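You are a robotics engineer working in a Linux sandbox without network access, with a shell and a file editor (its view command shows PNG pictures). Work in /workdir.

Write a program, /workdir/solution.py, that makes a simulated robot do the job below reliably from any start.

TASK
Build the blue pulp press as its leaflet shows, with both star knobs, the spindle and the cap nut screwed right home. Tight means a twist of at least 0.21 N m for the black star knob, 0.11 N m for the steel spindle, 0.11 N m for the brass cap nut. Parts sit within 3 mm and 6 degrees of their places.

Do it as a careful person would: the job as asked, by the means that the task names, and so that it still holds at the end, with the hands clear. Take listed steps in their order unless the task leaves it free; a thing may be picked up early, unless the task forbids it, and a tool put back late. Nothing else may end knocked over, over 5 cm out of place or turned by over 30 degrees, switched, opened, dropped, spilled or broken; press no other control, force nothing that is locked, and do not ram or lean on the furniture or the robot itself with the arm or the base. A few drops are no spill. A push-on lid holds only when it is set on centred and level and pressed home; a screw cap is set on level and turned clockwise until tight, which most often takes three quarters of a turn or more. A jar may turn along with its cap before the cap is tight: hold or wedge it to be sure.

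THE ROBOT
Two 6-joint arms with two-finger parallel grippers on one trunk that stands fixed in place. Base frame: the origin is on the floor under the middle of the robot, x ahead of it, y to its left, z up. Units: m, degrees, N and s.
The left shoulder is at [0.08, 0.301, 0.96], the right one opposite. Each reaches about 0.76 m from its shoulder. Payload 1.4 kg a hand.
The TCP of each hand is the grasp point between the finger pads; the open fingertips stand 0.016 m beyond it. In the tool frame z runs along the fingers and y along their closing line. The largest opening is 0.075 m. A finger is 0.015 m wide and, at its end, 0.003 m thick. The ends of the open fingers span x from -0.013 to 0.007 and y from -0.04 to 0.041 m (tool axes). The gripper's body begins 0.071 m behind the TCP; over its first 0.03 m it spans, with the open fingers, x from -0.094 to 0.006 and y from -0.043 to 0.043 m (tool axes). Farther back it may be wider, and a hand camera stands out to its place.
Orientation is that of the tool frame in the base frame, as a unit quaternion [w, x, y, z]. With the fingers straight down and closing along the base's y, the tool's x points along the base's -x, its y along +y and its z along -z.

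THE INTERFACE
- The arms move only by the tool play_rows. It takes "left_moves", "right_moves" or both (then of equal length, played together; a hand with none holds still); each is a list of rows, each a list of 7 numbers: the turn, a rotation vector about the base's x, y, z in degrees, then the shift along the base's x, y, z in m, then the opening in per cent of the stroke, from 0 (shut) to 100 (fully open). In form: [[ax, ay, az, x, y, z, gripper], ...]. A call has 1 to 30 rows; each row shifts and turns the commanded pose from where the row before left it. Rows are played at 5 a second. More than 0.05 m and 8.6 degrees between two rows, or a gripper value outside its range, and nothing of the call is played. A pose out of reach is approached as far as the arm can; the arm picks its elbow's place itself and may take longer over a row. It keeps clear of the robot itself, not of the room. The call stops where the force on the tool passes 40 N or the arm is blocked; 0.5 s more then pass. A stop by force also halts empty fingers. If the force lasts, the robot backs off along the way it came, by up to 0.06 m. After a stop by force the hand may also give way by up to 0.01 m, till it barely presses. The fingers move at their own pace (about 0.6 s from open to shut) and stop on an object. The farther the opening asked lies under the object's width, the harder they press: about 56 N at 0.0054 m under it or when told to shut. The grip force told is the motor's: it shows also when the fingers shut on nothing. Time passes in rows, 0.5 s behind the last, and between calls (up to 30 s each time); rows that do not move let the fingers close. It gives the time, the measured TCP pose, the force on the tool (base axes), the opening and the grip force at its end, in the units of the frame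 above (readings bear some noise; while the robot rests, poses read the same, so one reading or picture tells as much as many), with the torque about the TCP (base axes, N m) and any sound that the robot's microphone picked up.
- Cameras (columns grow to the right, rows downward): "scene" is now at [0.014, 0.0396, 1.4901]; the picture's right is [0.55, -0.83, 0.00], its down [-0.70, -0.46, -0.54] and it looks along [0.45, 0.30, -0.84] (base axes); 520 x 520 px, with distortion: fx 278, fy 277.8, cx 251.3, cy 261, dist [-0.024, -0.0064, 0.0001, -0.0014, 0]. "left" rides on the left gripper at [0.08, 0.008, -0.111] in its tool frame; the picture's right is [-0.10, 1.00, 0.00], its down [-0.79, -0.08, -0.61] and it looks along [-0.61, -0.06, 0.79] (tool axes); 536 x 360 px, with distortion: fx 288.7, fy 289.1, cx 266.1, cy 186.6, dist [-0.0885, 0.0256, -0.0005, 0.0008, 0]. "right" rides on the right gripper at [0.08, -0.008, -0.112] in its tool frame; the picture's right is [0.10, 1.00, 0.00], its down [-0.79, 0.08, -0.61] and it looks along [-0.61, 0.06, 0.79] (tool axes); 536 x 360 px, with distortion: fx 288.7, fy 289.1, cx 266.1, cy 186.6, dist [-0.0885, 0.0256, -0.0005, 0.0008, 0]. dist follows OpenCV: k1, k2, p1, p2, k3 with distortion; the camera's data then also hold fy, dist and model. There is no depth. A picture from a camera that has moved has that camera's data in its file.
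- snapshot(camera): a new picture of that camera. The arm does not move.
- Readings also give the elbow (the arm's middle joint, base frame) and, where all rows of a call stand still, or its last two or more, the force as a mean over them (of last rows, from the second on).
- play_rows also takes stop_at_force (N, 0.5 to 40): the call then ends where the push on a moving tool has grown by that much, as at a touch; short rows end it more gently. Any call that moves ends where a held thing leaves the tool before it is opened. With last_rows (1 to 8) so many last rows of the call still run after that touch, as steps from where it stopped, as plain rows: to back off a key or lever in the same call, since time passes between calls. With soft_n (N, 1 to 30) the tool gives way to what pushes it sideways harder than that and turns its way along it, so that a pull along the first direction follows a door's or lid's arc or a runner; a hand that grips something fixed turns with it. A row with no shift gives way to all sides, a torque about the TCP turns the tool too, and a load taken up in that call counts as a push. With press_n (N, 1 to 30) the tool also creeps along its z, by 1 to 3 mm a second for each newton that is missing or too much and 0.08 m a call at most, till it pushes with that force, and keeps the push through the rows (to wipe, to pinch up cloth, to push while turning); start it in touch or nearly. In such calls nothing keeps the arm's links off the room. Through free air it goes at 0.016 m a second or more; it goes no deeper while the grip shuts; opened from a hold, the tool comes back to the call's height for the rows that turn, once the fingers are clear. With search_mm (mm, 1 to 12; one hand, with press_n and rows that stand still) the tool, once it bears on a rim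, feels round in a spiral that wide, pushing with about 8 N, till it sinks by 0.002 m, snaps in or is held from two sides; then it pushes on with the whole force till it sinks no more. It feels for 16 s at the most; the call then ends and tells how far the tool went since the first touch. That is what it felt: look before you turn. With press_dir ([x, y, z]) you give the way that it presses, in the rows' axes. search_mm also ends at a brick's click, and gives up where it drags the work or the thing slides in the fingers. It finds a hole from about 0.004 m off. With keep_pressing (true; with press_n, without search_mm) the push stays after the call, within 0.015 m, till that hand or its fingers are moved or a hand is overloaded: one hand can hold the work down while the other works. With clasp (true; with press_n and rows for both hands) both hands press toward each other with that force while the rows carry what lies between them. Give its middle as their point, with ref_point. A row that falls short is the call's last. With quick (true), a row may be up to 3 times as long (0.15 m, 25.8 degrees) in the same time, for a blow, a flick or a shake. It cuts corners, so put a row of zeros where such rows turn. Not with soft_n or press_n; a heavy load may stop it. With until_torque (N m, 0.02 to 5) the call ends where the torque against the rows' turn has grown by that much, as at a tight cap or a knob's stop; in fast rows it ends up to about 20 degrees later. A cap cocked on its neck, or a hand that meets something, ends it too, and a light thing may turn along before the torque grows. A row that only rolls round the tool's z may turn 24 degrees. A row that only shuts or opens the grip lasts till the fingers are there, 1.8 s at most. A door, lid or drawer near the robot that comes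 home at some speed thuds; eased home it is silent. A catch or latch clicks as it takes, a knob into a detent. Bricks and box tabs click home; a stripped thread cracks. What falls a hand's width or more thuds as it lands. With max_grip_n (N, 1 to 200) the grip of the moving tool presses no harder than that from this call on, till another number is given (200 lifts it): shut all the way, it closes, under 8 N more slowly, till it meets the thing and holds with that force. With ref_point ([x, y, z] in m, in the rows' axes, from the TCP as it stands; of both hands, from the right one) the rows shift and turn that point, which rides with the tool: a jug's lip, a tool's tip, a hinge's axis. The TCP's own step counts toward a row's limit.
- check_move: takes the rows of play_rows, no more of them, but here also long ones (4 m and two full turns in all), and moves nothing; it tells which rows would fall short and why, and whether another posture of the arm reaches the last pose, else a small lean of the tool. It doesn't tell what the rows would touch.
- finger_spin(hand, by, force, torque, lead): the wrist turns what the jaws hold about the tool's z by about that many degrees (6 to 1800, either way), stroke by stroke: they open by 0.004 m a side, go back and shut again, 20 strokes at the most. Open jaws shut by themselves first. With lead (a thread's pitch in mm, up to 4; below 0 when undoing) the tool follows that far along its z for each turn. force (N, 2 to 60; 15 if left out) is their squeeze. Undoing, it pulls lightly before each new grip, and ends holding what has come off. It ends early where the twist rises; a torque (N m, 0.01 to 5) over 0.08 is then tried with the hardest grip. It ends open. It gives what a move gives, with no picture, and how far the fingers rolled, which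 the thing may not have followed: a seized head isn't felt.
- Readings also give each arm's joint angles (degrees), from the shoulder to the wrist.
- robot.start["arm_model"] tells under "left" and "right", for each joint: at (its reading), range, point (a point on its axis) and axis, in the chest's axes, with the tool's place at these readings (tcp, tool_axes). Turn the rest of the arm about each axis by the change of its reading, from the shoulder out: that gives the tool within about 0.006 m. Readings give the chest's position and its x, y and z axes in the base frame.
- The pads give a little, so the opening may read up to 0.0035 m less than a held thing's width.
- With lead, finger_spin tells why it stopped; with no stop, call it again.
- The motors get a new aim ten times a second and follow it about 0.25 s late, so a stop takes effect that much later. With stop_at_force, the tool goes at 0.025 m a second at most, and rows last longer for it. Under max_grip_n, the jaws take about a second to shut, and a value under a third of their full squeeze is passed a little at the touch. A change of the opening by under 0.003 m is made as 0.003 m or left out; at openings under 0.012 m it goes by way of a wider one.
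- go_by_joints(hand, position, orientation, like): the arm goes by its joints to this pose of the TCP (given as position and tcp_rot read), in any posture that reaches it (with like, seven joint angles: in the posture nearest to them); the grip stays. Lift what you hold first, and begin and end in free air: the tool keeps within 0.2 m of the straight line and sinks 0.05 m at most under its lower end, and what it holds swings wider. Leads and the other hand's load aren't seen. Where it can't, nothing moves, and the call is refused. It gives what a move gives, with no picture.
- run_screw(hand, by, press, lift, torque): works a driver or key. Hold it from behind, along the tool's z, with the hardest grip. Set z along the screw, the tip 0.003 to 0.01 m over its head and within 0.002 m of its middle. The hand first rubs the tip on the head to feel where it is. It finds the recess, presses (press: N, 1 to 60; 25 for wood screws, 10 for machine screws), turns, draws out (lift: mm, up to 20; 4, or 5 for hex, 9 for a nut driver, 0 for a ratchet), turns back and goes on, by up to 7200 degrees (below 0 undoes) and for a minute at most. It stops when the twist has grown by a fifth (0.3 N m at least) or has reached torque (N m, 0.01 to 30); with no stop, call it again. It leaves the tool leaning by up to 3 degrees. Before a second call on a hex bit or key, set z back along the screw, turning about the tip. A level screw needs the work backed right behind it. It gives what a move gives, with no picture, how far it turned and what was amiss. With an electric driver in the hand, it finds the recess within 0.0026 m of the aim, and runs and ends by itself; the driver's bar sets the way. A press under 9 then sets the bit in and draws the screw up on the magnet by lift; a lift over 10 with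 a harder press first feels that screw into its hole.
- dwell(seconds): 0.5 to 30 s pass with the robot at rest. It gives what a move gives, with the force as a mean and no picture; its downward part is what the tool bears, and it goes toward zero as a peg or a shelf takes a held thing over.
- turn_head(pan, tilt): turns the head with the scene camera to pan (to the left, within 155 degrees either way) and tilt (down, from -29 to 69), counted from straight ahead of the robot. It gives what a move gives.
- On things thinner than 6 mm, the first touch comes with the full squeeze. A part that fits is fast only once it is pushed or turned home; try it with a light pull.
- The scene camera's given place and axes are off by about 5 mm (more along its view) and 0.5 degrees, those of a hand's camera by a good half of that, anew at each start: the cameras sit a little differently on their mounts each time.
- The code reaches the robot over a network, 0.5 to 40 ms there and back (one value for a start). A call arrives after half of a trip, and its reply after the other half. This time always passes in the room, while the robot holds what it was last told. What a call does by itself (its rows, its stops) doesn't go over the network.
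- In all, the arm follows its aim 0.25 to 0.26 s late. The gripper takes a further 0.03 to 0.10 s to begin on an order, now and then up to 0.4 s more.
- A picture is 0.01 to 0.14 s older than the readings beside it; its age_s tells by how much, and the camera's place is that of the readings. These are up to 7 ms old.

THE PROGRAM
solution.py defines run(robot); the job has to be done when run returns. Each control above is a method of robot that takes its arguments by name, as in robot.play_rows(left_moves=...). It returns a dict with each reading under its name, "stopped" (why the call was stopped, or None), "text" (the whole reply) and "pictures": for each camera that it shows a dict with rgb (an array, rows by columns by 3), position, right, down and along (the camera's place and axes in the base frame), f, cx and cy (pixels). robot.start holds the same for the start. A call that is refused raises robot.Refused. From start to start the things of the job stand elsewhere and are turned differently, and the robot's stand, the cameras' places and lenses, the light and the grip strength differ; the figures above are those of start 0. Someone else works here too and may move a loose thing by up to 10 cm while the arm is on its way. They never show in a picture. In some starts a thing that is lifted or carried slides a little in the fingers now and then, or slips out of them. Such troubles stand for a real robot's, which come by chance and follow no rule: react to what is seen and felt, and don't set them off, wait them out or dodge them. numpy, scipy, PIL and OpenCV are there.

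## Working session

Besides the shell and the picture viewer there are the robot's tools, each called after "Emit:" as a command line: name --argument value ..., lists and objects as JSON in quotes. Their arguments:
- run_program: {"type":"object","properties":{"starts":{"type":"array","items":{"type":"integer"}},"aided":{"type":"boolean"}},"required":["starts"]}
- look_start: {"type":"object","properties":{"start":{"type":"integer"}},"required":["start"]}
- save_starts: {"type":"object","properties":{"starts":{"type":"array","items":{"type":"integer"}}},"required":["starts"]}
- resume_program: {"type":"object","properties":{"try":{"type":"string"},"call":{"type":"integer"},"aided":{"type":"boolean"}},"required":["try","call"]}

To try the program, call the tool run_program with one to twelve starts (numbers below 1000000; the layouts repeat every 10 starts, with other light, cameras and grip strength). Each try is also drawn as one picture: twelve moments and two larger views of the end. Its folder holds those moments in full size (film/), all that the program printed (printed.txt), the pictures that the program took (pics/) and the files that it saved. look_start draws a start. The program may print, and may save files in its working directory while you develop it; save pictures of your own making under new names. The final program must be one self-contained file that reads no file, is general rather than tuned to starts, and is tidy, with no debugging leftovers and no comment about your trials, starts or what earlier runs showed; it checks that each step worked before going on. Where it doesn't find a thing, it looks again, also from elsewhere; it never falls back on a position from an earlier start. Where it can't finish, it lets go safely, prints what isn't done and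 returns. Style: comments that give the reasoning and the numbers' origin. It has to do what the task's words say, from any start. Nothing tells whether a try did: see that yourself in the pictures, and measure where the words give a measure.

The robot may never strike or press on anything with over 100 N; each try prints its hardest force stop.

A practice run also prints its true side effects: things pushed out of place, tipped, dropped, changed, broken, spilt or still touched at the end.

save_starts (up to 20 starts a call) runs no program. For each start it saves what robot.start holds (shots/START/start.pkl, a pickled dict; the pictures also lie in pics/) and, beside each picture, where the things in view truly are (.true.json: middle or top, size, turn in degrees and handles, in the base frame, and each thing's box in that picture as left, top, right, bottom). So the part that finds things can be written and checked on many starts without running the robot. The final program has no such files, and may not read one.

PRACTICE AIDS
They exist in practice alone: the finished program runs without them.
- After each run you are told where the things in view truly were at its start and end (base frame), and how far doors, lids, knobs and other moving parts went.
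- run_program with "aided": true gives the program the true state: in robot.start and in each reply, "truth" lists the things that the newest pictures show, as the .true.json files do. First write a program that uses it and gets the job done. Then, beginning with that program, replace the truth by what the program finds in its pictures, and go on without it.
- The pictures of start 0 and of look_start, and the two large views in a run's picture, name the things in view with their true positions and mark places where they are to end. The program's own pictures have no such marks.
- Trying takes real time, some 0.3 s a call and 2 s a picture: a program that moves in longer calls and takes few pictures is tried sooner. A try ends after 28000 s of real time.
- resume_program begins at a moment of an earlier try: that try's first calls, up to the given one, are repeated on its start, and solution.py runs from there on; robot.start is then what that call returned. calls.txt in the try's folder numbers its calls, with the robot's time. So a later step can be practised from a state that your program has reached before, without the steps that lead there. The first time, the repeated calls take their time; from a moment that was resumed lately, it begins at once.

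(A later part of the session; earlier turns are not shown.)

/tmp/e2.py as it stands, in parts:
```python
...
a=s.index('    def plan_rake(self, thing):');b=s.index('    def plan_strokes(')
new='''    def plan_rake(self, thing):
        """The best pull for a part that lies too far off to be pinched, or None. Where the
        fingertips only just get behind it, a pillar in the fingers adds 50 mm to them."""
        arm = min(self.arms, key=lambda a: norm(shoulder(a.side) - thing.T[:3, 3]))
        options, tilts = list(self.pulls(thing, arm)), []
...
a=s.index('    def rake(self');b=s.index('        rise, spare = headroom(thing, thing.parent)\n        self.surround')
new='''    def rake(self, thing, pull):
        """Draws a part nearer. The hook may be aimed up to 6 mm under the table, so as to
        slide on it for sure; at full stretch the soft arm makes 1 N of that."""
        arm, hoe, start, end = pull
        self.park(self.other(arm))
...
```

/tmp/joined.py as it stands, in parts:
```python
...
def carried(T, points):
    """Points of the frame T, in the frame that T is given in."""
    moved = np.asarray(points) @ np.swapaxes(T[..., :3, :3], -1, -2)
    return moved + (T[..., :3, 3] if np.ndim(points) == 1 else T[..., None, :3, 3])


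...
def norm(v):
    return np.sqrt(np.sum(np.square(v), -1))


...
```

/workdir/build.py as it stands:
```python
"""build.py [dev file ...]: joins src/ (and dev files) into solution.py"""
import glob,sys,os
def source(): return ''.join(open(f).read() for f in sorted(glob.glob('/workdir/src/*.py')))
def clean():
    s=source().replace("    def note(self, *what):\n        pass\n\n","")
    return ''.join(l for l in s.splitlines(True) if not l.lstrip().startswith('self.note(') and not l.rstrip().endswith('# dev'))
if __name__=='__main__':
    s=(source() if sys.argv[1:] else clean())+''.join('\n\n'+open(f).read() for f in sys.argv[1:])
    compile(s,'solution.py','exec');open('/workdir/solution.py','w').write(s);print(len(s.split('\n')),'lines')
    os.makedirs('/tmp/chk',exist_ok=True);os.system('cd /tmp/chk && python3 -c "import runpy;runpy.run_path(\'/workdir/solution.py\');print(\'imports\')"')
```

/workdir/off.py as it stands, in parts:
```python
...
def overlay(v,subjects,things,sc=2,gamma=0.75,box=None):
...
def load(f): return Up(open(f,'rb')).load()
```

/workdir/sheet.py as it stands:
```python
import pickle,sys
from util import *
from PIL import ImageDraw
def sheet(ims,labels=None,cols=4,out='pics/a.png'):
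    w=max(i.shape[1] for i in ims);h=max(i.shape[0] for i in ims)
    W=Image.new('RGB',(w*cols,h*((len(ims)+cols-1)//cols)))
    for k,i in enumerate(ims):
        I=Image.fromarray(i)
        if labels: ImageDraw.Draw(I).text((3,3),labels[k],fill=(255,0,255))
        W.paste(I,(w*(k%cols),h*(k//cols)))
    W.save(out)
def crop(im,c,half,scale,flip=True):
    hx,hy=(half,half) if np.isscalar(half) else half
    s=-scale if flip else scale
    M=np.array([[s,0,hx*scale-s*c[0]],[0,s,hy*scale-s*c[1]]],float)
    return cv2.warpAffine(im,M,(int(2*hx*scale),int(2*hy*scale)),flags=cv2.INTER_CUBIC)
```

```bash
cd /workdir && grep -n "" runs/028_start136/dev.txt | sed -n 330,412p | grep -v "trim" | cut -c1-260
```

```text
330:[806] eye #111 0.75 1.00
333:[814] hooked [-0.3 -0.9  0.2  4.4  0.  -2.8]
334:[815] raked [-0.4 -0.3  0.2  4.  -0.2  3.7]
335:[829] spot knob 0 0.29 0 0.23 0 0.16 0 0.27 90 0.18 90 0.12 90 0.33 90 0.55 180 0.30 180 0.18 180 0.17 180 0.19 43 0.24 43 0.10 43 0.27 43 0.14
336:[829] again #112 True
337:   truth [([0.403, -0.233, 0.75], 136.0, 0), ([0.635, 0.094, 0.756], 115.0, 90)] believed [0.632, 0.098, 0.748]
338:[829] staging 0.0000 0.0641 0.58
339:[829] plan knob 0.0318 1 500 112.50 90.00 False
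340:[834] eye #113 0.40 1.00
341:[836] eye #114 0.37 1.00
344:[847] grip [-10.1  -6.1  -1.9  -1.9   1.    2.9] 0.0323
345:[849] hold #115 0.52 0.60 0.51 [-4.3 -0.3  5.4  0.4 -0.9 -2.3] inhand [-1.8 -0.4 15.6] 140.90
347:[858] staging 0.35 0.32 0.61
348:[858] plan knob 0.35 0 -55 270.00 195.00 True
349:[863] eye #116 0.65 1.00
350:[865] eye #117 0.59 1.00
353:[873] grip [ 0.8  9.9 -0.7  0.3  0.8  0.8] 0.0323
354:[875] hold #118 0.73 0.78 0.70 [-0.6 -2.1  0.4  1.6 -0.  -5.3] inhand [1.6 0.  4.1] -57.20
355:[880] hold #119 0.75 0.77 0.71 [-1.9 -1.   1.2  1.4  0.1 -1.3] inhand [3.1 0.2 3. ] -58.20
356:[884] sight #120 0.73 0.66 inhand [2.1 0.1 4.3] -57.90
358:[895] sight #121 0.73 0.70 inhand [2.8 0.1 3.4] -58.00
359:[895] miss [-0.5  1.6  1.4 -1.1 -0.8 -1.4]
361:[901] sight #122 0.72 0.66 inhand [2.9 0.2 3.2] -58.40
362:[901] miss [-0.4  1.9  1.6  0.  -0.2  1.2]
363:[902] depth 0.0050 [ -1.3   0.9  87.2   0.4  -0.1 -11. ]
365:[904] seat [ -1.1   1.2  87.3   0.5   0.1 -10.5]
366:[909] sight #123 0.74 0.30
367:[909] set knob [-0.37  0.07  0.21] 0.27 -85.61 0.30
368:   truth [([0.403, -0.233, 0.75], 136.0, 0), ([0.51, 0.205, 0.91], 1.0, 180)]
369:[909] mishap the knob is not seen in its place
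370:[920] at seat #124 0.36 0.39 0.31 0.29 0.35 [ -0.4   0.1 -89.4  -0.7   0.8   5.5]
371:[926] spot knob 
372:[926] again #125 False
373:[926] spot knob 
374:[926] again #126 False
375:[929] spot knob 
376:[929] again #127 False
377:[929] spot knob 
378:[929] again #128 False
379:[953] spot knob 0 0.26 0 0.27 0 0.15 0 0.13 90 0.10 90 0.18 90 0.18 90 0.20 180 0.18 180 0.0882 180 0.0678 180 0.11 43 0.11 43 0.18 43 0.28 43 0.25
380:[953] again #129 False
381:[953] spot knob 0 0.26 0 0.27 0 0.15 0 0.13 90 0.10 90 0.18 90 0.18 90 0.20 180 0.18 180 0.0882 180 0.0678 180 0.11 43 0.11 43 0.18 43 0.28 43 0.25
382:[953] again #130 False
383:[977] spot knob 0 0.26 0 0.15 0 0.13 0 0.24 90 0.17 90 0.11 90 0.13 90 0.21 180 0.11 180 0.13 180 0.0786 180 0.0831 43 0.23 43 0.21 43 0.15 43 0.18
384:[977] again #131 False
385:[977] spot knob 0 0.26 0 0.15 0 0.13 0 0.24 90 0.17 90 0.11 90 0.13 90 0.21 180 0.11 180 0.13 180 0.0786 180 0.0831 43 0.23 43 0.21 43 0.15 43 0.18
386:[977] again #132 False
387:   truth [([0.403, -0.233, 0.75], 136.0, 0), ([0.51, 0.205, 0.91], 1.0, 180)] believed [0.51, 0.213, 0.908]
388:[977] mishap the knob is nowhere to be seen
389:[984] at seat #133 0.37 0.38 0.37 0.27 0.35 [  0.5  -0.5 -88.9  -1.2   0.7   5.8]
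390:[990] spot knob 90 0.0611 90 0.0964 43 0.0513 43 0.0804 43 0.12 43 0.0566
391:[990] again #134 False
392:[990] spot knob 90 0.0611 90 0.0964 43 0.0513 43 0.0804 43 0.12 43 0.0566
393:[990] again #135 False
394:[993] spot knob 43 0.0404
395:[993] again #136 False
396:[993] spot knob 43 0.0404
397:[993] again #137 False
398:[1017] spot knob 0 0.16 0 0.26 0 0.14 0 0.14 90 0.18 90 0.15 90 0.0988 90 0.14 180 0.0995 180 0.0845 180 0.10 180 0.0422 43 0.13 43 0.12 43 0.0122 43 0.11
399:[1017] again #138 False
400:[1017] spot knob 0 0.16 0 0.26 0 0.14 0 0.14 90 0.18 90 0.15 90 0.0988 90 0.14 180 0.0995 180 0.0845 180 0.10 180 0.0422 43 0.13 43 0.12 43 0.0122
401:[1017] again #139 False
402:[1042] spot knob 0 0.18 0 0.15 0 0.10 0 0.14 90 0.15 90 0.18 90 0.12 90 0.11 180 0.11 180 0.0995 180 0.0893 180 0.0460 43 0.13 43 0.0939 43 0.0846 43 0.0436
403:[1042] again #140 False
404:[1042] spot knob 0 0.18 0 0.15 0 0.10 0 0.14 90 0.15 90 0.18 90 0.12 90 0.11 180 0.11 180 0.0995 180 0.0893 180 0.0460 43 0.13 43 0.0939 43 0.0846
405:[1042] again #141 False
406:   truth [([0.403, -0.233, 0.75], 136.0, 0), ([0.51, 0.205, 0.91], 1.0, 180)] believed [0.509, 0.213, 0.909]
407:[1042] mishap the knob is nowhere to be seen
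408:[1048] at seat #142 0.39 0.30 0.33 0.28 0.29 [ -0.4   0.4 -84.3  -0.3  -0.1   7.5]
409:[1054] spot knob 
410:[1054] again #143 False
411:[1054] spot knob 90 0.0033 43 0.0000
412:[1054] again #144 False
```

```bash
cd /workdir && cat > w1.py <<'E'
from off import *
ims=[]
for n in map(int,sys.argv[2:]):
    d=load(glob.glob('runs/%s/my/%03d.pkl'%(sys.argv[1],n))[0]);t=d['subjects'][-1]
    for v in d['views']:
        c=carried(t.T,t.shape.centre);h=0.03*v.focal[0]/norm(c-v.eye)
        for S in ([],[t]): ims.append(cv2.resize(overlay(v,S,d['things'],6,0.6,(c,h)),(300,300)))
while len(ims)%6:ims.append(ims[0]*0)
cv2.imwrite('/tmp/a.png',np.vstack([np.hstack(ims[i:i+6]) for i in range(0,len(ims),6)])[:,:,::-1])
E
python3 w1.py 028_start136 112 113 114 115 116 117 118 123 124; grep -n "" runs/028_start136/dev.txt | sed -n 300,332p | grep -v "trim" | cut -c1-260
```

```text
300:[755] rake False -0.61 -56.00 22.00 -0.0000 -27.00 39.00 62.00 16.00 -8.00 9.00
301:[755] rake False 0.0546 -52.00 47.00 -0.0000 17.00 42.00 -47.00 21.00 -5.00 9.00
302:[755] rake False -0.36 -52.00 47.00 -0.0000 -23.00 37.00 72.00 24.00 -10.00 9.00
303:[755] rake False -0.62 -70.00 2.00 -0.0000 15.00 38.00 -65.00 15.00 -7.00 9.00
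304:[755] rake False -0.69 -70.00 2.00 -0.0000 -15.00 41.00 38.00 15.00 9.00 9.00
305:[755] rake False 0.33 -38.00 70.00 -0.0000 15.00 40.00 -61.00 28.00 -7.00 9.00
306:[755] rake False 0.33 -38.00 70.00 -0.0000 -30.00 38.00 77.00 28.00 -8.00 9.00
307:[755] rake False -0.58 -76.00 -25.00 -0.0000 26.00 34.00 -72.00 19.00 10.00 9.00
308:[755] rake False -0.69 -76.00 -25.00 -0.0000 -28.00 48.00 26.00 17.00 4.00 9.00
309:[755] rake False -0.27 -55.00 -43.00 -0.0000 19.00 37.00 -55.00 23.00 9.00 9.00
310:[755] rake False -0.37 -55.00 -43.00 -0.0000 -29.00 46.00 22.00 18.00 3.00 8.00
311:[762] eye #104 0.50 0.91
313:[765] eye #105 0.52 0.92
316:[776] hooked [-0.9 -1.2  0.1  5.7 -3.   1.5]
317:[777] raked [ 0.2  0.2  0.3 -0.6  1.   1.2]
318:[790] spot knob 0 0.41 0 0.15 0 0.17 0 0.25 90 0.41 90 0.16 90 0.23 90 0.25 180 0.30 180 0.23 180 0.23 180 0.17 43 0.30 43 0.16 43 0.21 43 0.0652
319:[790] again #106 False
320:[790] spot knob 0 0.41 0 0.15 0 0.17 0 0.25 90 0.41 90 0.16 90 0.25 90 0.19 180 0.30 180 0.23 43 0.30 43 0.16 43 0.0906 43 0.21
321:[790] again #107 False
322:[794] spot knob 0 0.32 0 0.18 0 0.16 0 0.16 90 0.18 90 0.34 90 0.13 90 0.16 180 0.22 180 0.13 180 0.13 180 0.0919 43 0.26 43 0.19 43 0.19 43 0.12
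323:[794] again #108 False
324:[794] spot knob 0 0.32 0 0.18 0 0.16 0 0.16 90 0.54 90 0.21 90 0.13 90 0.14 180 0.22 180 0.13 180 0.13 180 0.0919 43 0.26 43 0.19 43 0.10 43 0.17
325:[794] again #109 True
326:   truth [([0.403, -0.233, 0.75], 136.0, 0), ([0.644, 0.108, 0.757], 116.0, 90)] believed [0.647, 0.114, 0.748]
327:[794] rake False 0.88 -38.00 12.00 -0.0000 -5.00 25.00 -115.00 28.00 6.00 7.00
328:[799] eye #110 0.53 1.00
330:[806] eye #111 0.75 1.00
```

View /tmp/a.png

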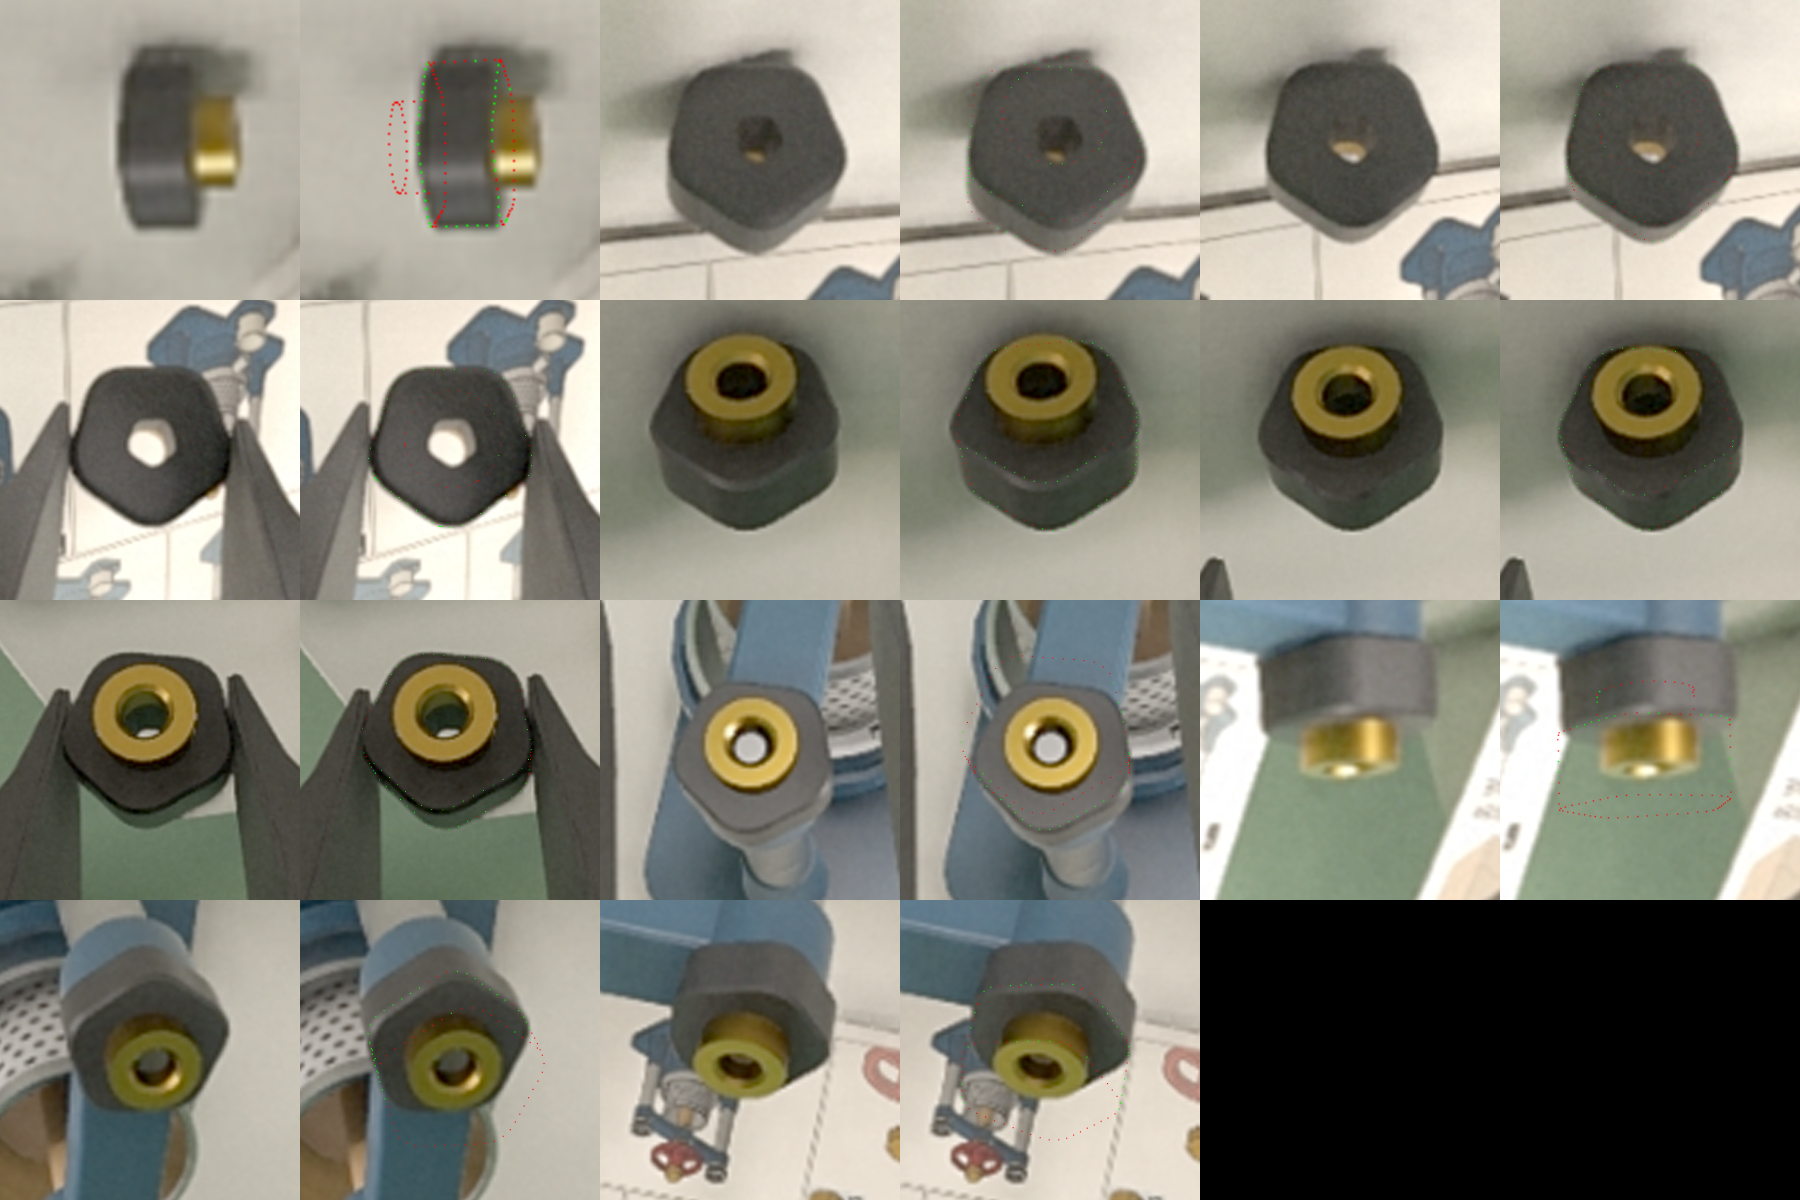

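```bash
cd /workdir && python3 - <<'E'
import pickle,glob,re
for f in sorted(glob.glob('runs/02[68]_*/calls.pkl')):
    C=pickle.load(open(f,'rb'))
    for i,(n,k,r) in enumerate(C):
        t=r.get('text','')
        if 'out of reach' in t:
            rows=k.get('left_moves') or k.get('right_moves') or []
            mv=any(any(abs(x)>0 for x in row[:6]) for row in rows)
            print(f[5:-10],i+1,n,len(rows),'moves' if mv else 'stands',rows[-1][6] if rows else '',[l[:260] for l in t.split('\n') if 'out of reach' in l])
E
sed -n 1,345p src/10_shapes.py | grep -n "^class \|    def \|^def "
```

```text
26:def shift(x=0.0, y=0.0, z=0.0):
33:def turn(axis, degrees):
42:def pose(R, p):
48:def inverse(T):
53:def squared(T):
59:def carried(T, points):
65:def nudged(T, twist):
71:def gap(A, B):
78:def norm(v):
82:def unit(v):
86:def bearing(v):
90:def wrapped(angle, period=360):
94:def lean(T):
99:def grid(*axes):
103:class Frame:
106:    def __init__(self, local, parent=None):
110:    def T(self):
114:    def T(self, T):
117:    def attach(self, parent):
121:    def chain(self):
132:def steps(length, least=2):
138:class Tube:
142:    def __init__(self, z0, z1, r, bore=0, top=None, at=np.eye(4), seen="btous"):
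147:    def radius(self, z):
151:    def ring(r, z):
156:    def rims(self):
162:    def skin(self):
166:    def sides(self, eye):
173:    def blocks(self, P, D, slack):
185:    def distance(self, P):
192:class Hull:
195:    def __init__(self, corners, at=np.eye(4)):
199:    def rims(self):
202:    def sides(self, eye):
205:    def skin(self):
208:    def blocks(self, P, D, slack):
214:    def distance(self, P):
218:class Prism(Hull):
221:    def __init__(self, z0, z1, outline, at=np.eye(4), seen="bts"):
225:    def rims(self):
234:    def sides(self, eye):
241:    def skin(self):
245:class Outline(Hull):
248:    def __init__(self, corners, at=np.eye(4)):
251:    def rims(self):
254:    def blocks(self, P, D, slack):
257:    def distance(self, P):
261:def segment(a, b):
266:def outside(a, b):
271:def rounded(centres, r):
282:def box(x0, x1, y0, y1, r=0):
287:def at(x=0, y=0, z=0):
291:class Shape:
294:    def __init__(self, *solids):
311:    def edges(self, eye):
318:    def hides(self, P, eye):
326:    def distance(self, P):
330:def passing(P, eye, centres):
338:class Thing(Frame):
339:    def __init__(self, name, shape, T, parent=None):
343:    def hides(self, P, eye):Traceback (most recent call last):
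  File "<stdin>", line 4, in <module>
ValueError: too many values to unpack (expected 3)
```

```bash
cd /workdir && cat dev/t_go.py; python3 - <<'E'
import pickle,glob,re
for f in sorted(glob.glob('runs/02[68]_*/calls.pkl')):
    C=pickle.load(open(f,'rb'))
    for i,c in enumerate(C):
        n,k,r=c[0],c[1],c[2]
        t=r.get('text','') if isinstance(r,dict) else ''
        if 'out of reach' in t:
            rows=k.get('left_moves') or k.get('right_moves') or []
            mv=any(any(abs(x)>0 for x in row[:6]) for row in rows)
            print(f[5:-10],i+1,n,len(rows),'moves' if mv else 'stands',rows[-1][6] if rows else '',[l[:260] for l in t.split('\n') if 'out of reach' in l])
E
sed -n 136,345p src/10_shapes.py
```

```text
_advance=Job.advance
def advance(s,thing,seat):
    r=_advance(s,thing,seat)
    if r: say('   truth',truth_of(s,thing.name));checkpoint(s,thing.name)
    if r and thing.name==STRESS.get(START): STRESS.pop(START);stress(s,thing,seat,np.arange(2,40,2.5))
    return r
Job.advance=advance
def stress(s,thing,seat,levels):
    arm,grasp,spins=s.plan_strokes(thing,seat)
    s.surround(arm,thing,grasp,spins[0]-bearing((inverse(seat.T)@thing.T)[:3,0]),0.014)
    axis=pose(seat.T[:3,:3],thing.T[:3,3]);arm.grip(0,56);T0=arm.hand.T;k=arm.name
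    try:
      for a in levels:
        q=arm.joints(axis@grasp.tool(spins[0]-a));arm.play(arm.aims_along([q]),3);r=s.robot.last
        say('   stress',a,'turned',round(-bearing((arm.hand.T@inverse(T0))[:3,0]),1),'M',r[k+'_moment'],'F',r[k+'_ft_force'],'w',arm.opening)
    except Halted:pass
    arm.relax();arm.grip(grasp.gape(.014));s.eye_on(arm,thing,1);say('   truth',truth_of(s,thing.name),truth_of(s,'base'));arm.rise(.045)
_screw=Screwing.screw
def screw(s,thing,seat):
    say('   truth before',truth_of(s,thing.name));_screw(s,thing,seat)
Screwing.screw=screw
_check=Handling.check_seat
def check_seat(s,arms,thing,seat,rise):
    try:_check(s,arms,thing,seat,rise)
    except Mishap as e:
        say('   truth',truth_of(s,thing.name));raise
Handling.check_seat=check_seat
_order=Job.order
Job.order=lambda s:[x for x in _order(s) if x[0].name not in SKIP.get(START,())]
_eye=Handling.eye_on
def eye_on(s,arm,thing,reach):
    r=_eye(s,arm,thing,reach)
    if thing.parent or thing.name=='spindle': say('   true',truth_of(s,thing.name))
    return r
Handling.eye_on=eye_on
_again=Survey.find_again
def find_again(s,thing):
    try:_again(s,thing)
    finally:say('   truth',truth_of(s,thing.name),'believed',carried(thing.T,thing.shape.centre).round(3).tolist())
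Survey.find_again=find_again
def run(robot):
    R=Tap(robot);s=None
    try:
        s=Job(R);V=s.survey()
        dump(dict(s=s,V=V,truth=list(R.truth.values()),moves=MOVES),'log.pkl');checkpoint(s,'survey')
        say([(t.name,t.T[:3,3].round(3).tolist()) for t in s.things])
        s.build()
    except Done as e:say('done',e)
    except Exception: say(traceback.format_exc())
    try: s.finish()
    except Exception: say(traceback.format_exc())
    dump(dict(moves=MOVES,calls=R.calls),'calls.pkl')


class Tube:
    """A cylinder or cone about z. `seen` lists the edges worth matching: the rims at its
    bottom and top, the bore's rims over and under, and the sides."""

    def __init__(self, z0, z1, r, bore=0, top=None, at=np.eye(4), seen="btous"):
        self.z0, self.z1, self.r0, self.bore = z0 * MM, z1 * MM, r * MM, bore * MM
        self.r1 = self.r0 if top is None else top * MM
        self.at, self.seen = at, seen

    def radius(self, z):
        return self.r0 + (self.r1 - self.r0) * (z - self.z0) / (self.z1 - self.z0)

    @staticmethod
    def ring(r, z):
        a = 2 * np.pi * steps(2 * np.pi * r, 12)
        c, s = np.cos(a), np.sin(a)
        return np.c_[r * c, r * s, z + 0 * a], np.c_[-s, c, 0 * a]

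    def rims(self):
        for key, r, z in (("b", self.r0, self.z0), ("t", self.r1, self.z1),
                          ("o", self.bore, self.z1), ("u", self.bore, self.z0)):
            if key in self.seen and r > 0:
                yield self.ring(r, z)

    def skin(self):
        heights = np.linspace(self.z0, self.z1, 2 + int((self.z1 - self.z0) / (15 * MM)))
        return np.concatenate([self.ring(self.radius(z), z)[0][::4] for z in heights])

    def sides(self, eye):
        r, d = self.radius(eye[2]), norm(eye[:2])
        if "s" in self.seen and abs(r) < d:
            for a in np.arctan2(eye[1], eye[0]) + np.array([-1, 1]) * np.arccos(r / d):
                u = np.array([np.cos(a), np.sin(a)])
                yield segment(np.r_[self.r0 * u, self.z0], np.r_[self.r1 * u, self.z1])

    def blocks(self, P, D, slack):
        """Whether the segments from P to P + D run through it, deeper than `slack`."""
        dz = np.where(np.abs(D[:, 2]) < 1e-9, 1e-9, D[:, 2])
        ends = (np.array([[self.z0 + slack], [self.z1 - slack]]) - P[:, 2]) / dz
        t0, t1 = np.maximum(ends.min(0), 0), np.minimum(ends.max(0), 1)
        p, d = P[:, :2], D[:, :2]
        nearest = np.clip(-(p * d).sum(1) / ((d * d).sum(1) + 1e-15), t0, t1)
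        t = np.stack([t0, nearest, t1])
        r = norm(p + d * t[..., None])
        inside = (r < self.radius(P[:, 2] + t * dz) - slack).any(0)
        return (t1 > t0) & inside & (r.max(0) > (self.bore + slack if self.bore else -1))

    def distance(self, P):
        r, z = norm(P[:, :2]), P[:, 2]
        aside = r - self.radius(np.clip(z, self.z0, self.z1))
        return outside(np.maximum(aside, self.bore - r) if self.bore else aside,
                       np.maximum(z - self.z1, self.z0 - z))


class Hull:
    """The convex body round some points, with no edges to match."""

    def __init__(self, corners, at=np.eye(4)):
        self.corners, self.at = np.array(corners) * MM, at
        self.planes = np.unique(ConvexHull(self.corners).equations.round(9), axis=0)

    def rims(self):
        return ()

    def sides(self, eye):
        return ()

    def skin(self):
        return self.corners

    def blocks(self, P, D, slack):
        rate = D @ self.planes[:, :3].T
        rate[np.abs(rate) < 1e-9] = 1e-9
        t = -(P @ self.planes[:, :3].T + self.planes[:, 3] + slack) / rate
        return np.where(rate < 0, t, 0).max(1) < np.where(rate > 0, t, 1).min(1).clip(None, 1)

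    def distance(self, P):
        return (P @ self.planes[:, :3].T + self.planes[:, 3]).max(1)


class Prism(Hull):
    """A convex outline drawn up along z."""

    def __init__(self, z0, z1, outline, at=np.eye(4), seen="bts"):
        super().__init__([(x, y, z) for z in (z0, z1) for x, y in outline], at)
        self.loops, self.seen = self.corners.reshape(2, -1, 3), seen

    def rims(self):
        for key, loop in zip("bt", self.loops):
            if key in self.seen:
                sides = np.roll(loop, -1, 0) - loop
                run = np.r_[0, np.cumsum(norm(sides))]
                along = steps(run[-1])[:, 0] * run[-1]
                i = np.searchsorted(run, along) - 1
                yield loop[i] + unit(sides[i]) * (along - run[i])[:, None], unit(sides[i])

    def sides(self, eye):
        if "s" in self.seen:
            low, high = self.loops
            a = wrapped(bearing(low - eye) - bearing(low.mean(0) - eye))
            for i in (a.argmin(), a.argmax()):
                yield segment(low[i], high[i])

    def skin(self):
        return np.concatenate([self.corners] + [P[::5] for P, _ in self.rims()])


class Outline(Hull):
    """A line of edges that hides nothing."""

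    def __init__(self, corners, at=np.eye(4)):
        self.corners, self.at = np.array(corners) * MM, at

    def rims(self):
        return [segment(a, b) for a, b in zip(self.corners, self.corners[1:])]

    def blocks(self, P, D, slack):
        return np.zeros(len(P), bool)

    def distance(self, P):
        return np.ones(len(P))


def segment(a, b):
    t = steps(norm(b - a))
    return a + t * (b - a), np.tile(unit(b - a), (len(t), 1))


def outside(a, b):
    """Distance from a body, given the distances across it and along it."""
    return np.where((a > 0) & (b > 0), np.hypot(a, b), np.maximum(a, b))


def rounded(centres, r):
    """Outline round circles of radius r whose centres are listed anticlockwise."""
    c = np.array(centres, float)
    facing = bearing(np.roll(c, -1, 0) - c) - 90
    points = []
    for centre, start, end in zip(c, np.roll(facing, 1), facing):
        a = np.radians(start + np.linspace(0, (end - start) % 360, 5))
        points += list(centre + r * np.c_[np.cos(a), np.sin(a)])
    return points


def box(x0, x1, y0, y1, r=0):
    corners = [(x1 - r, y0 + r), (x1 - r, y1 - r), (x0 + r, y1 - r), (x0 + r, y0 + r)]
    return rounded(corners, r) if r else corners


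def at(x=0, y=0, z=0):
    return shift(x * MM, y * MM, z * MM)


class Shape:
    """Solids that make up one rigid thing."""

    def __init__(self, *solids):
        self.solids = [(s, inverse(s.at)) for s in solids]
        self.skin = np.concatenate([carried(s.at, s.skin()) for s in solids])
        self.centre = (self.skin.min(0) + self.skin.max(0)) / 2
        self.radius = norm(self.skin - self.centre).max()
        self.rims = [(np.zeros((0, 3)),) * 2]
        for s in solids:
            middle = s.skin().mean(0)[2]
            for P, tangent in s.rims():
                # Where a rim only runs through a neighbouring solid there is no edge.
                probe = carried(s.at, P + [0, 0, MM] * np.sign(middle - P[:, 2:]))
                open_ = np.ones(len(P), bool)
                for other, back in self.solids:
                    if other is not s:
                        open_ &= other.distance(carried(back, probe)) > -0.1 * MM
                self.rims.append((carried(s.at, P[open_]), tangent[open_] @ s.at[:3, :3].T))

    def edges(self, eye):
        """Points on its edges as seen from `eye`, and the edges' directions there."""
        found = self.rims + [(carried(s.at, P), tangent @ s.at[:3, :3].T)
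                             for s, back in self.solids
                             for P, tangent in s.sides(carried(back, eye))]
        return [np.concatenate(a) for a in zip(*found)]

    def hides(self, P, eye):
        hidden = np.zeros(len(P), bool)
        near = np.flatnonzero(passing(P, eye, self.centre[None])[:, 0] < self.radius + MM)
        for s, back in self.solids if len(near) else ():
            Q = carried(back, P[near])
            hidden[near] |= s.blocks(Q, carried(back, eye) - Q, 0.3 * MM)
        return hidden

    def distance(self, P):
        return np.min([s.distance(carried(back, P)) for s, back in self.solids], 0)


def passing(P, eye, centres):
    """How near the lines of sight from `eye` to the points P pass the centres."""
    D, C = P - eye, centres - eye
    along, length = D @ C.T, (D * D).sum(1)[:, None] + 1e-12
    t = np.clip(along / length, 0, 1)
    return np.sqrt(np.maximum((C * C).sum(1) - 2 * t * along + t * t * length, 0))


class Thing(Frame):
    def __init__(self, name, shape, T, parent=None):
        super().__init__(T, parent)
        self.name, self.shape = name, shape

    def hides(self, P, eye):
        back = inverse(self.T)
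        return self.shape.hides(carried(back, P), carried(back, eye))
```

```bash
cd /workdir && python3 - <<'E'
from off import *
for f in sorted(glob.glob('runs/02[468]_*/calls.pkl')):
    try: C=load(f)['calls']
    except Exception as e: print(f,e);continue
    for i,c in enumerate(C):
        n,k,r=c[0],c[1],c[2]
        t=r.get('text','') if isinstance(r,dict) else ''
        if 'out of reach' in t:
            rows=k.get('left_moves') or k.get('right_moves') or []
            mv=any(any(abs(x)>0 for x in row[:6]) for row in rows)
            print(f[5:-10],i+1,n,len(rows),'moves' if mv else 'stands',round(rows[-1][6]) if rows else '',[l[:260] for l in t.split('\n') if 'out of reach' in l])
E
```

```text
024_start51 607 play_rows 1 stands 61 ["right hand out of reach, approached as far as the arm can: row 1 (row 1: the arm can't take that pose from this posture; short by 0.0 m and 3.0 degrees)"]
024_start54 1264 play_rows 14 moves 52 ["right hand out of reach, approached as far as the arm can: row 1 (row 1: the arm can't take that pose from this posture; short by 0.011 m and 1.0 degrees)"]
024_start56 515 play_rows 3 moves 61 ['left hand out of reach, approached as far as the arm can: row 1 (row 1: joint 4 at its end (1 is at the shoulder); short by 0.006 m and 1.0 degrees)']
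024_start57 874 play_rows 14 moves 57 ['left hand out of reach, approached as far as the arm can: row 3 (row 3: joint 4 at its end (1 is at the shoulder); short by 0.014 m and 2.0 degrees)']
024_start59 766 play_rows 3 moves 67 ['left hand out of reach, approached as far as the arm can: row 1 (row 1: the arm is stretched; short by 0.012 m and 2.0 degrees)']
026_start81 819 play_rows 1 stands 61 ["left hand out of reach, approached as far as the arm can: row 1 (row 1: the arm can't take that pose from this posture; short by 0.0 m and 3.0 degrees)"]
026_start86 1331 play_rows 1 stands 52 ["left hand out of reach, approached as far as the arm can: row 1 (row 1: the arm can't take that pose from this posture; short by 0.0 m and 4.0 degrees)"]
028_start131 798 play_rows 1 stands 61 ["right hand out of reach, approached as far as the arm can: row 1 (row 1: the arm can't take that pose from this posture; short by 0.0 m and 3.0 degrees)"]
028_start131 1090 play_rows 1 stands 57 ["right hand out of reach, approached as far as the arm can: row 1 (row 1: the arm can't take that pose from this posture; short by 0.0 m and 3.0 degrees)"]
028_start132 763 play_rows 1 stands 61 ["left hand out of reach, approached as far as the arm can: row 1 (row 1: the arm can't take that pose from this posture; short by 0.0 m and 3.0 degrees)"]
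028_start132 786 play_rows 1 stands 61 ["left hand out of reach, approached as far as the arm can: row 1 (row 1: the arm can't take that pose from this posture; short by 0.0 m and 4.0 degrees)"]
028_start135 898 play_rows 1 stands 61 ["right hand out of reach, approached as far as the arm can: row 1 (row 1: the arm can't take that pose from this posture; short by 0.0 m and 3.0 degrees)"]
028_start135 1171 play_rows 1 stands 57 ["right hand out of reach, approached as far as the arm can: row 1 (row 1: the arm can't take that pose from this posture; short by 0.0 m and 3.0 degrees)"]
028_start135 1478 play_rows 1 stands 52 ["right hand out of reach, approached as far as the arm can: row 1 (row 1: the arm can't take that pose from this posture; short by 0.0 m and 3.0 degrees)"]
028_start135 1523 play_rows 1 stands 52 ["right hand out of reach, approached as far as the arm can: row 1 (row 1: the arm can't take that pose from this posture; short by 0.0 m and 3.0 degrees)"]
028_start135 1575 play_rows 1 stands 52 ["right hand out of reach, approached as far as the arm can: row 1 (row 1: the arm can't take that pose from this posture; short by 0.0 m and 3.0 degrees)"]
028_start135 1607 play_rows 1 stands 52 ["right hand out of reach, approached as far as the arm can: row 1 (row 1: the arm can't take that pose from this posture; short by 0.0 m and 3.0 degrees)"]
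028_start135 1636 play_rows 1 stands 52 ["right hand out of reach, approached as far as the arm can: row 1 (row 1: the arm can't take that pose from this posture; short by 0.0 m and 3.0 degrees)"]
```

```bash
cd /workdir && cat u4.py; python3 u4.py 028_start132 755 792 2>&1 | cut -c1-220; grep -n "" runs/028_start132/dev.txt | awk -F'[][]' '($2>=750&&$2<=795)||/trim/' | sed -n '/\[75[0-9]\]/,/\[79[0-5]\]/p' | cut -c1-220 | head -40
```

```text
from off import *
run,lo,hi=sys.argv[1],int(sys.argv[2]),int(sys.argv[3])
C=load(f'runs/{run}/calls.pkl')['calls']
for i in range(lo-1,hi):
    n,k,r=C[i]
    if n=='snapshot':print(i+1,n);continue
    arm='left' if 'left_moves' in k or k.get('hand')=='left' else 'right'
    txt=[l[-100:] for l in r['text'].split('\n') if 'reach' in l or 'short' in l or 'limit' in l]
    rows=np.array(k.get(arm+'_moves',[[0]*7]))
    print(i+1,n,len(rows),np.round(r[arm+'_joint angles'],1),r[arm+'_grip_width'],np.round(r[arm+'_ft_force'],0),'sum',(rows.sum(0)[:6]*[1,1,1,1e3,1e3,1e3]).round(1),txt)
755 play_rows 2 [ 38.3  45.5   0.   60.4  35.4 120.4  34.7] 0.0458 [-6.  6. -2.] sum [0. 0. 0. 0. 0. 0.] []
756 snapshot
757 play_rows 1 [ 38.3  45.6   0.   60.2  35.8 120.6  34.9] 0.0325 [-6.  7.  0.] sum [0. 0. 0. 0. 0. 0.] []
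758 play_rows 21 [ 24.3  48.1   0.   55.8  40.   57.4 -42.3] 0.0325 [-8.  2. -1.] sum [  3.5   0.3 -83.3   5.6  19.1 -12.5] []
759 play_rows 1 [ 24.3  48.7   0.   55.8  42.   57.4 -42.6] 0.0455 [-9.  3. -2.] sum [0. 0. 0. 0. 0. 0.] []
760 play_rows 20 [ 38.1  45.3   0.   61.   34.9 120.1  34.2] 0.0455 [-7.  6. -2.] sum [ -7.4   1.4  82.9  -5.6 -18.1  12. ] []
761 play_rows 1 [ 38.1  45.4   0.   60.7  35.1 120.2  34.6] 0.0325 [-5.  6.  0.] sum [0. 0. 0. 0. 0. 0.] []
762 play_rows 21 [ 24.3  48.    0.   56.1  39.6  57.1 -42.3] 0.0325 [-8.  2.  0.] sum [  3.5   0.2 -83.2   5.6  18.1 -12.3] []
763 play_rows 1 [ 24.4  48.    0.   55.8  39.7  57.2 -42.3] 0.0455 [ 2. -1. -0.] sum [0. 0. 0. 0. 0. 0.] ["m can: row 1 (row 1: the arm can't take that pose from this posture; short by 0.0 m and 3.0 degrees)"]
764 play_rows 19 [ 39.2  46.1   0.   60.3  35.  123.8  33.7] 0.0455 [-6.  6. -2.] sum [ -7.4   1.5  83.   -5.8 -18.4  11.9] []
765 play_rows 1 [ 39.2  46.1   0.   60.2  35.1 123.9  33.8] 0.0325 [-2.  3.  0.] sum [0. 0. 0. 0. 0. 0.] []
766 play_rows 21 [ 24.2  44.3   0.   64.2  31.8  57.  -40.8] 0.0318 [-7.  1. -0.] sum [  3.4   0.2 -83.3   5.8  18.4 -12.2] []
767 play_rows 1 [ 24.2  44.9   0.   64.1  33.7  57.  -42.2] 0.0458 [-8.  2. -1.] sum [0. 0. 0. 0. 0. 0.] []
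768 play_rows 20 [ 38.7  45.3   0.   61.6  34.3 123.3  34.1] 0.0458 [-6.  7. -2.] sum [ -7.9   2.   83.4  -4.3 -15.   13.1] []
769 play_rows 3 [ 38.8  45.3   0.   61.4  34.4 123.9  34.1] 0.0458 [-2.  2. -1.] sum [-0.3 -1.7  0.1 -0.6  0.8 12.9] []
770 play_rows 3 [ 38.8  45.3   0.   61.4  34.4 123.8  35.3] 0.0458 [ 1. -1.  0.] sum [-1.1  1.6  0.  -4.  -1.2 -7.6] []
771 play_rows 3 [ 38.8  45.3   0.   61.6  34.3 122.4  35.4] 0.0458 [ 4. -3.  2.] sum [-1.   0.9 -0.5 -1.7 -2.3 -2.5] []
772 play_rows 1 [ 39.6  45.3   0.   61.4  34.6 124.5  35.3] 0.0458 [ 2. -1. -0.] sum [ 2.5 -2.8  0.6  3.1 -0.1 11.3] []
773 play_rows 1 [ 39.7  45.3   0.   61.4  34.6 125.2  35.1] 0.0329 [ 2. -1. -0.] sum [0. 0. 0. 0. 0. 0.] []
774 play_rows 21 [ 24.1  44.2   0.   63.9  32.6  57.4 -41.2] 0.0325 [-6.  3. -0.] sum [  3.9   2.2 -83.8   7.5  17.8 -27.5] []
775 play_rows 1 [ 24.1  44.6   0.   63.9  33.2  57.3 -42.1] 0.0458 [-4.  0.  1.] sum [0. 0. 0. 0. 0. 0.] []
776 play_rows 20 [ 38.4  45.8   0.   60.6  35.  122.7  34. ] 0.0458 [-6.  6. -2.] sum [ -7.8   2.5  83.5  -3.5 -13.9  13.1] []
777 play_rows 2 [ 38.4  45.8   0.   60.6  35.  122.9  34.4] 0.0458 [-4.  5. -0.] sum [0. 0. 0. 0. 0. 0.] []
778 snapshot
779 play_rows 3 [ 39.9  45.8   0.   60.3  35.2 124.4  34.4] 0.0458 [-2.  2. -1.] sum [ 0.2 -1.8 -0.6 -4.7 -7.7 13.7] []
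780 play_rows 3 [ 39.9  45.8   0.   60.3  35.2 124.4  35.4] 0.0458 [ 2. -2.  2.] sum [-1.   0.9  0.7 -3.1  0.3 -6.5] []
781 play_rows 3 [ 39.6  45.8   0.   60.5  35.2 124.3  36.1] 0.0458 [ 3. -2.  1.] sum [-0.8  0.5  0.8  2.2  4.  -2.4] []
782 play_rows 3 [ 39.3  45.9   0.   60.7  35.3 126.8  36.9] 0.0458 [-4.  4. -0.] sum [ 2.3 -1.6  3.5  9.9 12.1 -4.3] []
783 play_rows 1 [ 39.9  45.9   0.   60.2  35.6 128.9  36.8] 0.0458 [-5.  5. -2.] sum [ 1.9 -2.  -0.9 -6.  -5.8 16.4] []
784 play_rows 1 [ 40.2  45.9   0.   60.   35.2 128.7  36.9] 0.0325 [-2.  3. -0.] sum [0. 0. 0. 0. 0. 0.] []
785 play_rows 13 [30.8 35.3  0.  80.  13.6 86.9 -6.9] 0.0325 [-5.  2.  2.] sum [  1.5   4.9 -49.8  -0.3   8.4 -27.9] []
786 play_rows 1 [30.9 35.2  0.  79.8 13.7 87.  -6.9] 0.0455 [ 1.  0. -0.] sum [0. 0. 0. 0. 0. 0.] ["m can: row 1 (row 1: the arm can't take that pose from this posture; short by 0.0 m and 4.0 degrees)"]
787 play_rows 12 [ 39.2  43.4   0.   66.7  27.9 126.2  34. ] 0.0455 [-3.  5. -1.] sum [ -4.8  -0.2  46.7   2.2 -11.3  12. ] []
788 play_rows 3 [ 41.1  43.4   0.   69.7  22.8 130.4  32.8] 0.0455 [ 6. -6.  1.] sum [ 1.1 -5.7 -0.2 -2.4 -4.  17.7] []
789 play_rows 3 [ 42.   40.8   0.   73.6  22.8 130.2  32.8] 0.0455 [ 5. -4.  2.] sum [  0.9   3.8  -2.2 -22.3  -0.6 -12. ] []
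790 play_rows 3 [ 41.2  40.2   0.   76.4  16.5 128.4  31.4] 0.0458 [ 4. -4.  1.] sum [-5.4 -4.6 -1.4 22.1 -8.6  8.4] []
791 play_rows 3 [ 39.9  39.    0.   76.9  13.3 125.9  29. ] 0.0458 [ 5. -4. -0.] sum [-2.7 -3.9 -1.6 13.  -0.6 33.6] []
792 play_rows 1 [ 41.6  39.1   0.   80.9   6.7 131.2  27. ] 0.0455 [ 3. -3. -1.] sum [  6.1  -2.5   3.7  -8.2   7.5 -24. ] []
309:[752] stroke False False 82.34 0.11 0.0318 0.0020
310:[756] eye #93 0.67 0.93
312:[756] high [  0.    0.  -89.3  -0.    0.    1.7]
313:[758] stroke False False 82.74 0.0700 0.0325 0.0017
314:[762] stroke False False 82.51 0.0800 0.0325 0.0014
316:[766] stroke False False 81.94 0.11 0.0318 0.0011
317:   trim [[-1.0,-3.7,-2.2 -1.5,-4.4,-3.8 -1.5,-3.4,-3.8 0.4,-0.0,-1.3]] rot [-2.1  2.4 -1.7]
318:[774] stroke False False 83.28 0.0700 0.0325 0.0008
319:[778] eye #94 0.84 0.96
321:[778] high [  0.    0.  -55.8  -0.    0.    0.6]
322:   trim [[-2.6,-4.9,-1.2 3.4,4.2,-2.3 3.1,5.2,-2.6 3.6,5.3,-2.0 0.2,-3.6,-3.5]] rot [-4.1  4.6 -4.9]
323:[785] stroke False False 49.05 0.11 0.0325 0.0006
325:   trim [[-4.0,-4.8,-2.2 -2.4,3.2,1.6 12.9,0.8,3.0 4.8,6.9,3.9 -6.0,6.8,-8.9]] rot [-3.2 15.8  0.7]
326:[794] step 8.00 6.32 0.10
```

```bash
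cd /workdir && cat ed.py; grep -l "slipped\|leaves\|left the\|slid" runs/02*/dev.txt | head -30; grep -h "   ! " runs/02[4-8]_*/dev.txt | cut -c1-130 | sed 's/[-0-9.]\+//g' | sort | uniq -c | sort -rn | head -20
```

```text
def sub(f,a,b,n=1):
    import glob
    f=glob.glob('/workdir/src/'+f+'*')[0] if f[0].isdigit() else '/workdir/'+f
    s=open(f).read();assert s.count(a)==n,(f,a,s.count(a));open(f,'w').write(s.replace(a,b))
runs/020_start30/dev.txt
runs/020_start32/dev.txt
runs/020_start34/dev.txt
runs/020_start35/dev.txt
runs/020_start38/dev.txt
runs/023_start40/dev.txt
runs/023_start49/dev.txt
runs/024_start50/dev.txt
runs/024_start56/dev.txt
runs/025_start68/dev.txt
runs/026_start89/dev.txt
runs/027_start109/dev.txt
     19    ! play_rows None [] None [([, , ], [, , ])]
      3    ! play_rows stopped in row  (left hand): the held thing left the tool; the commanded pose is now the measured one [] None [([
      3    ! play_rows None ['heard: thud'] None [([, , ], [, , ])]
      1    ! play_rows stopped in row  (right hand): the held thing left the tool; the commanded pose is now the measured one [] None [([
      1    ! play_rows stopped in row  (right hand): the arm was blocked; the commanded pose is now the measured one [] None [([, 
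      1    ! play_rows stopped in row  (left hand): the held thing left the tool; the commanded pose is now the measured one ['heard: thu
      1    ! play_rows stopped in row  (left hand): the force on the tool passed its limit at  N (the readings are from after the stop
```

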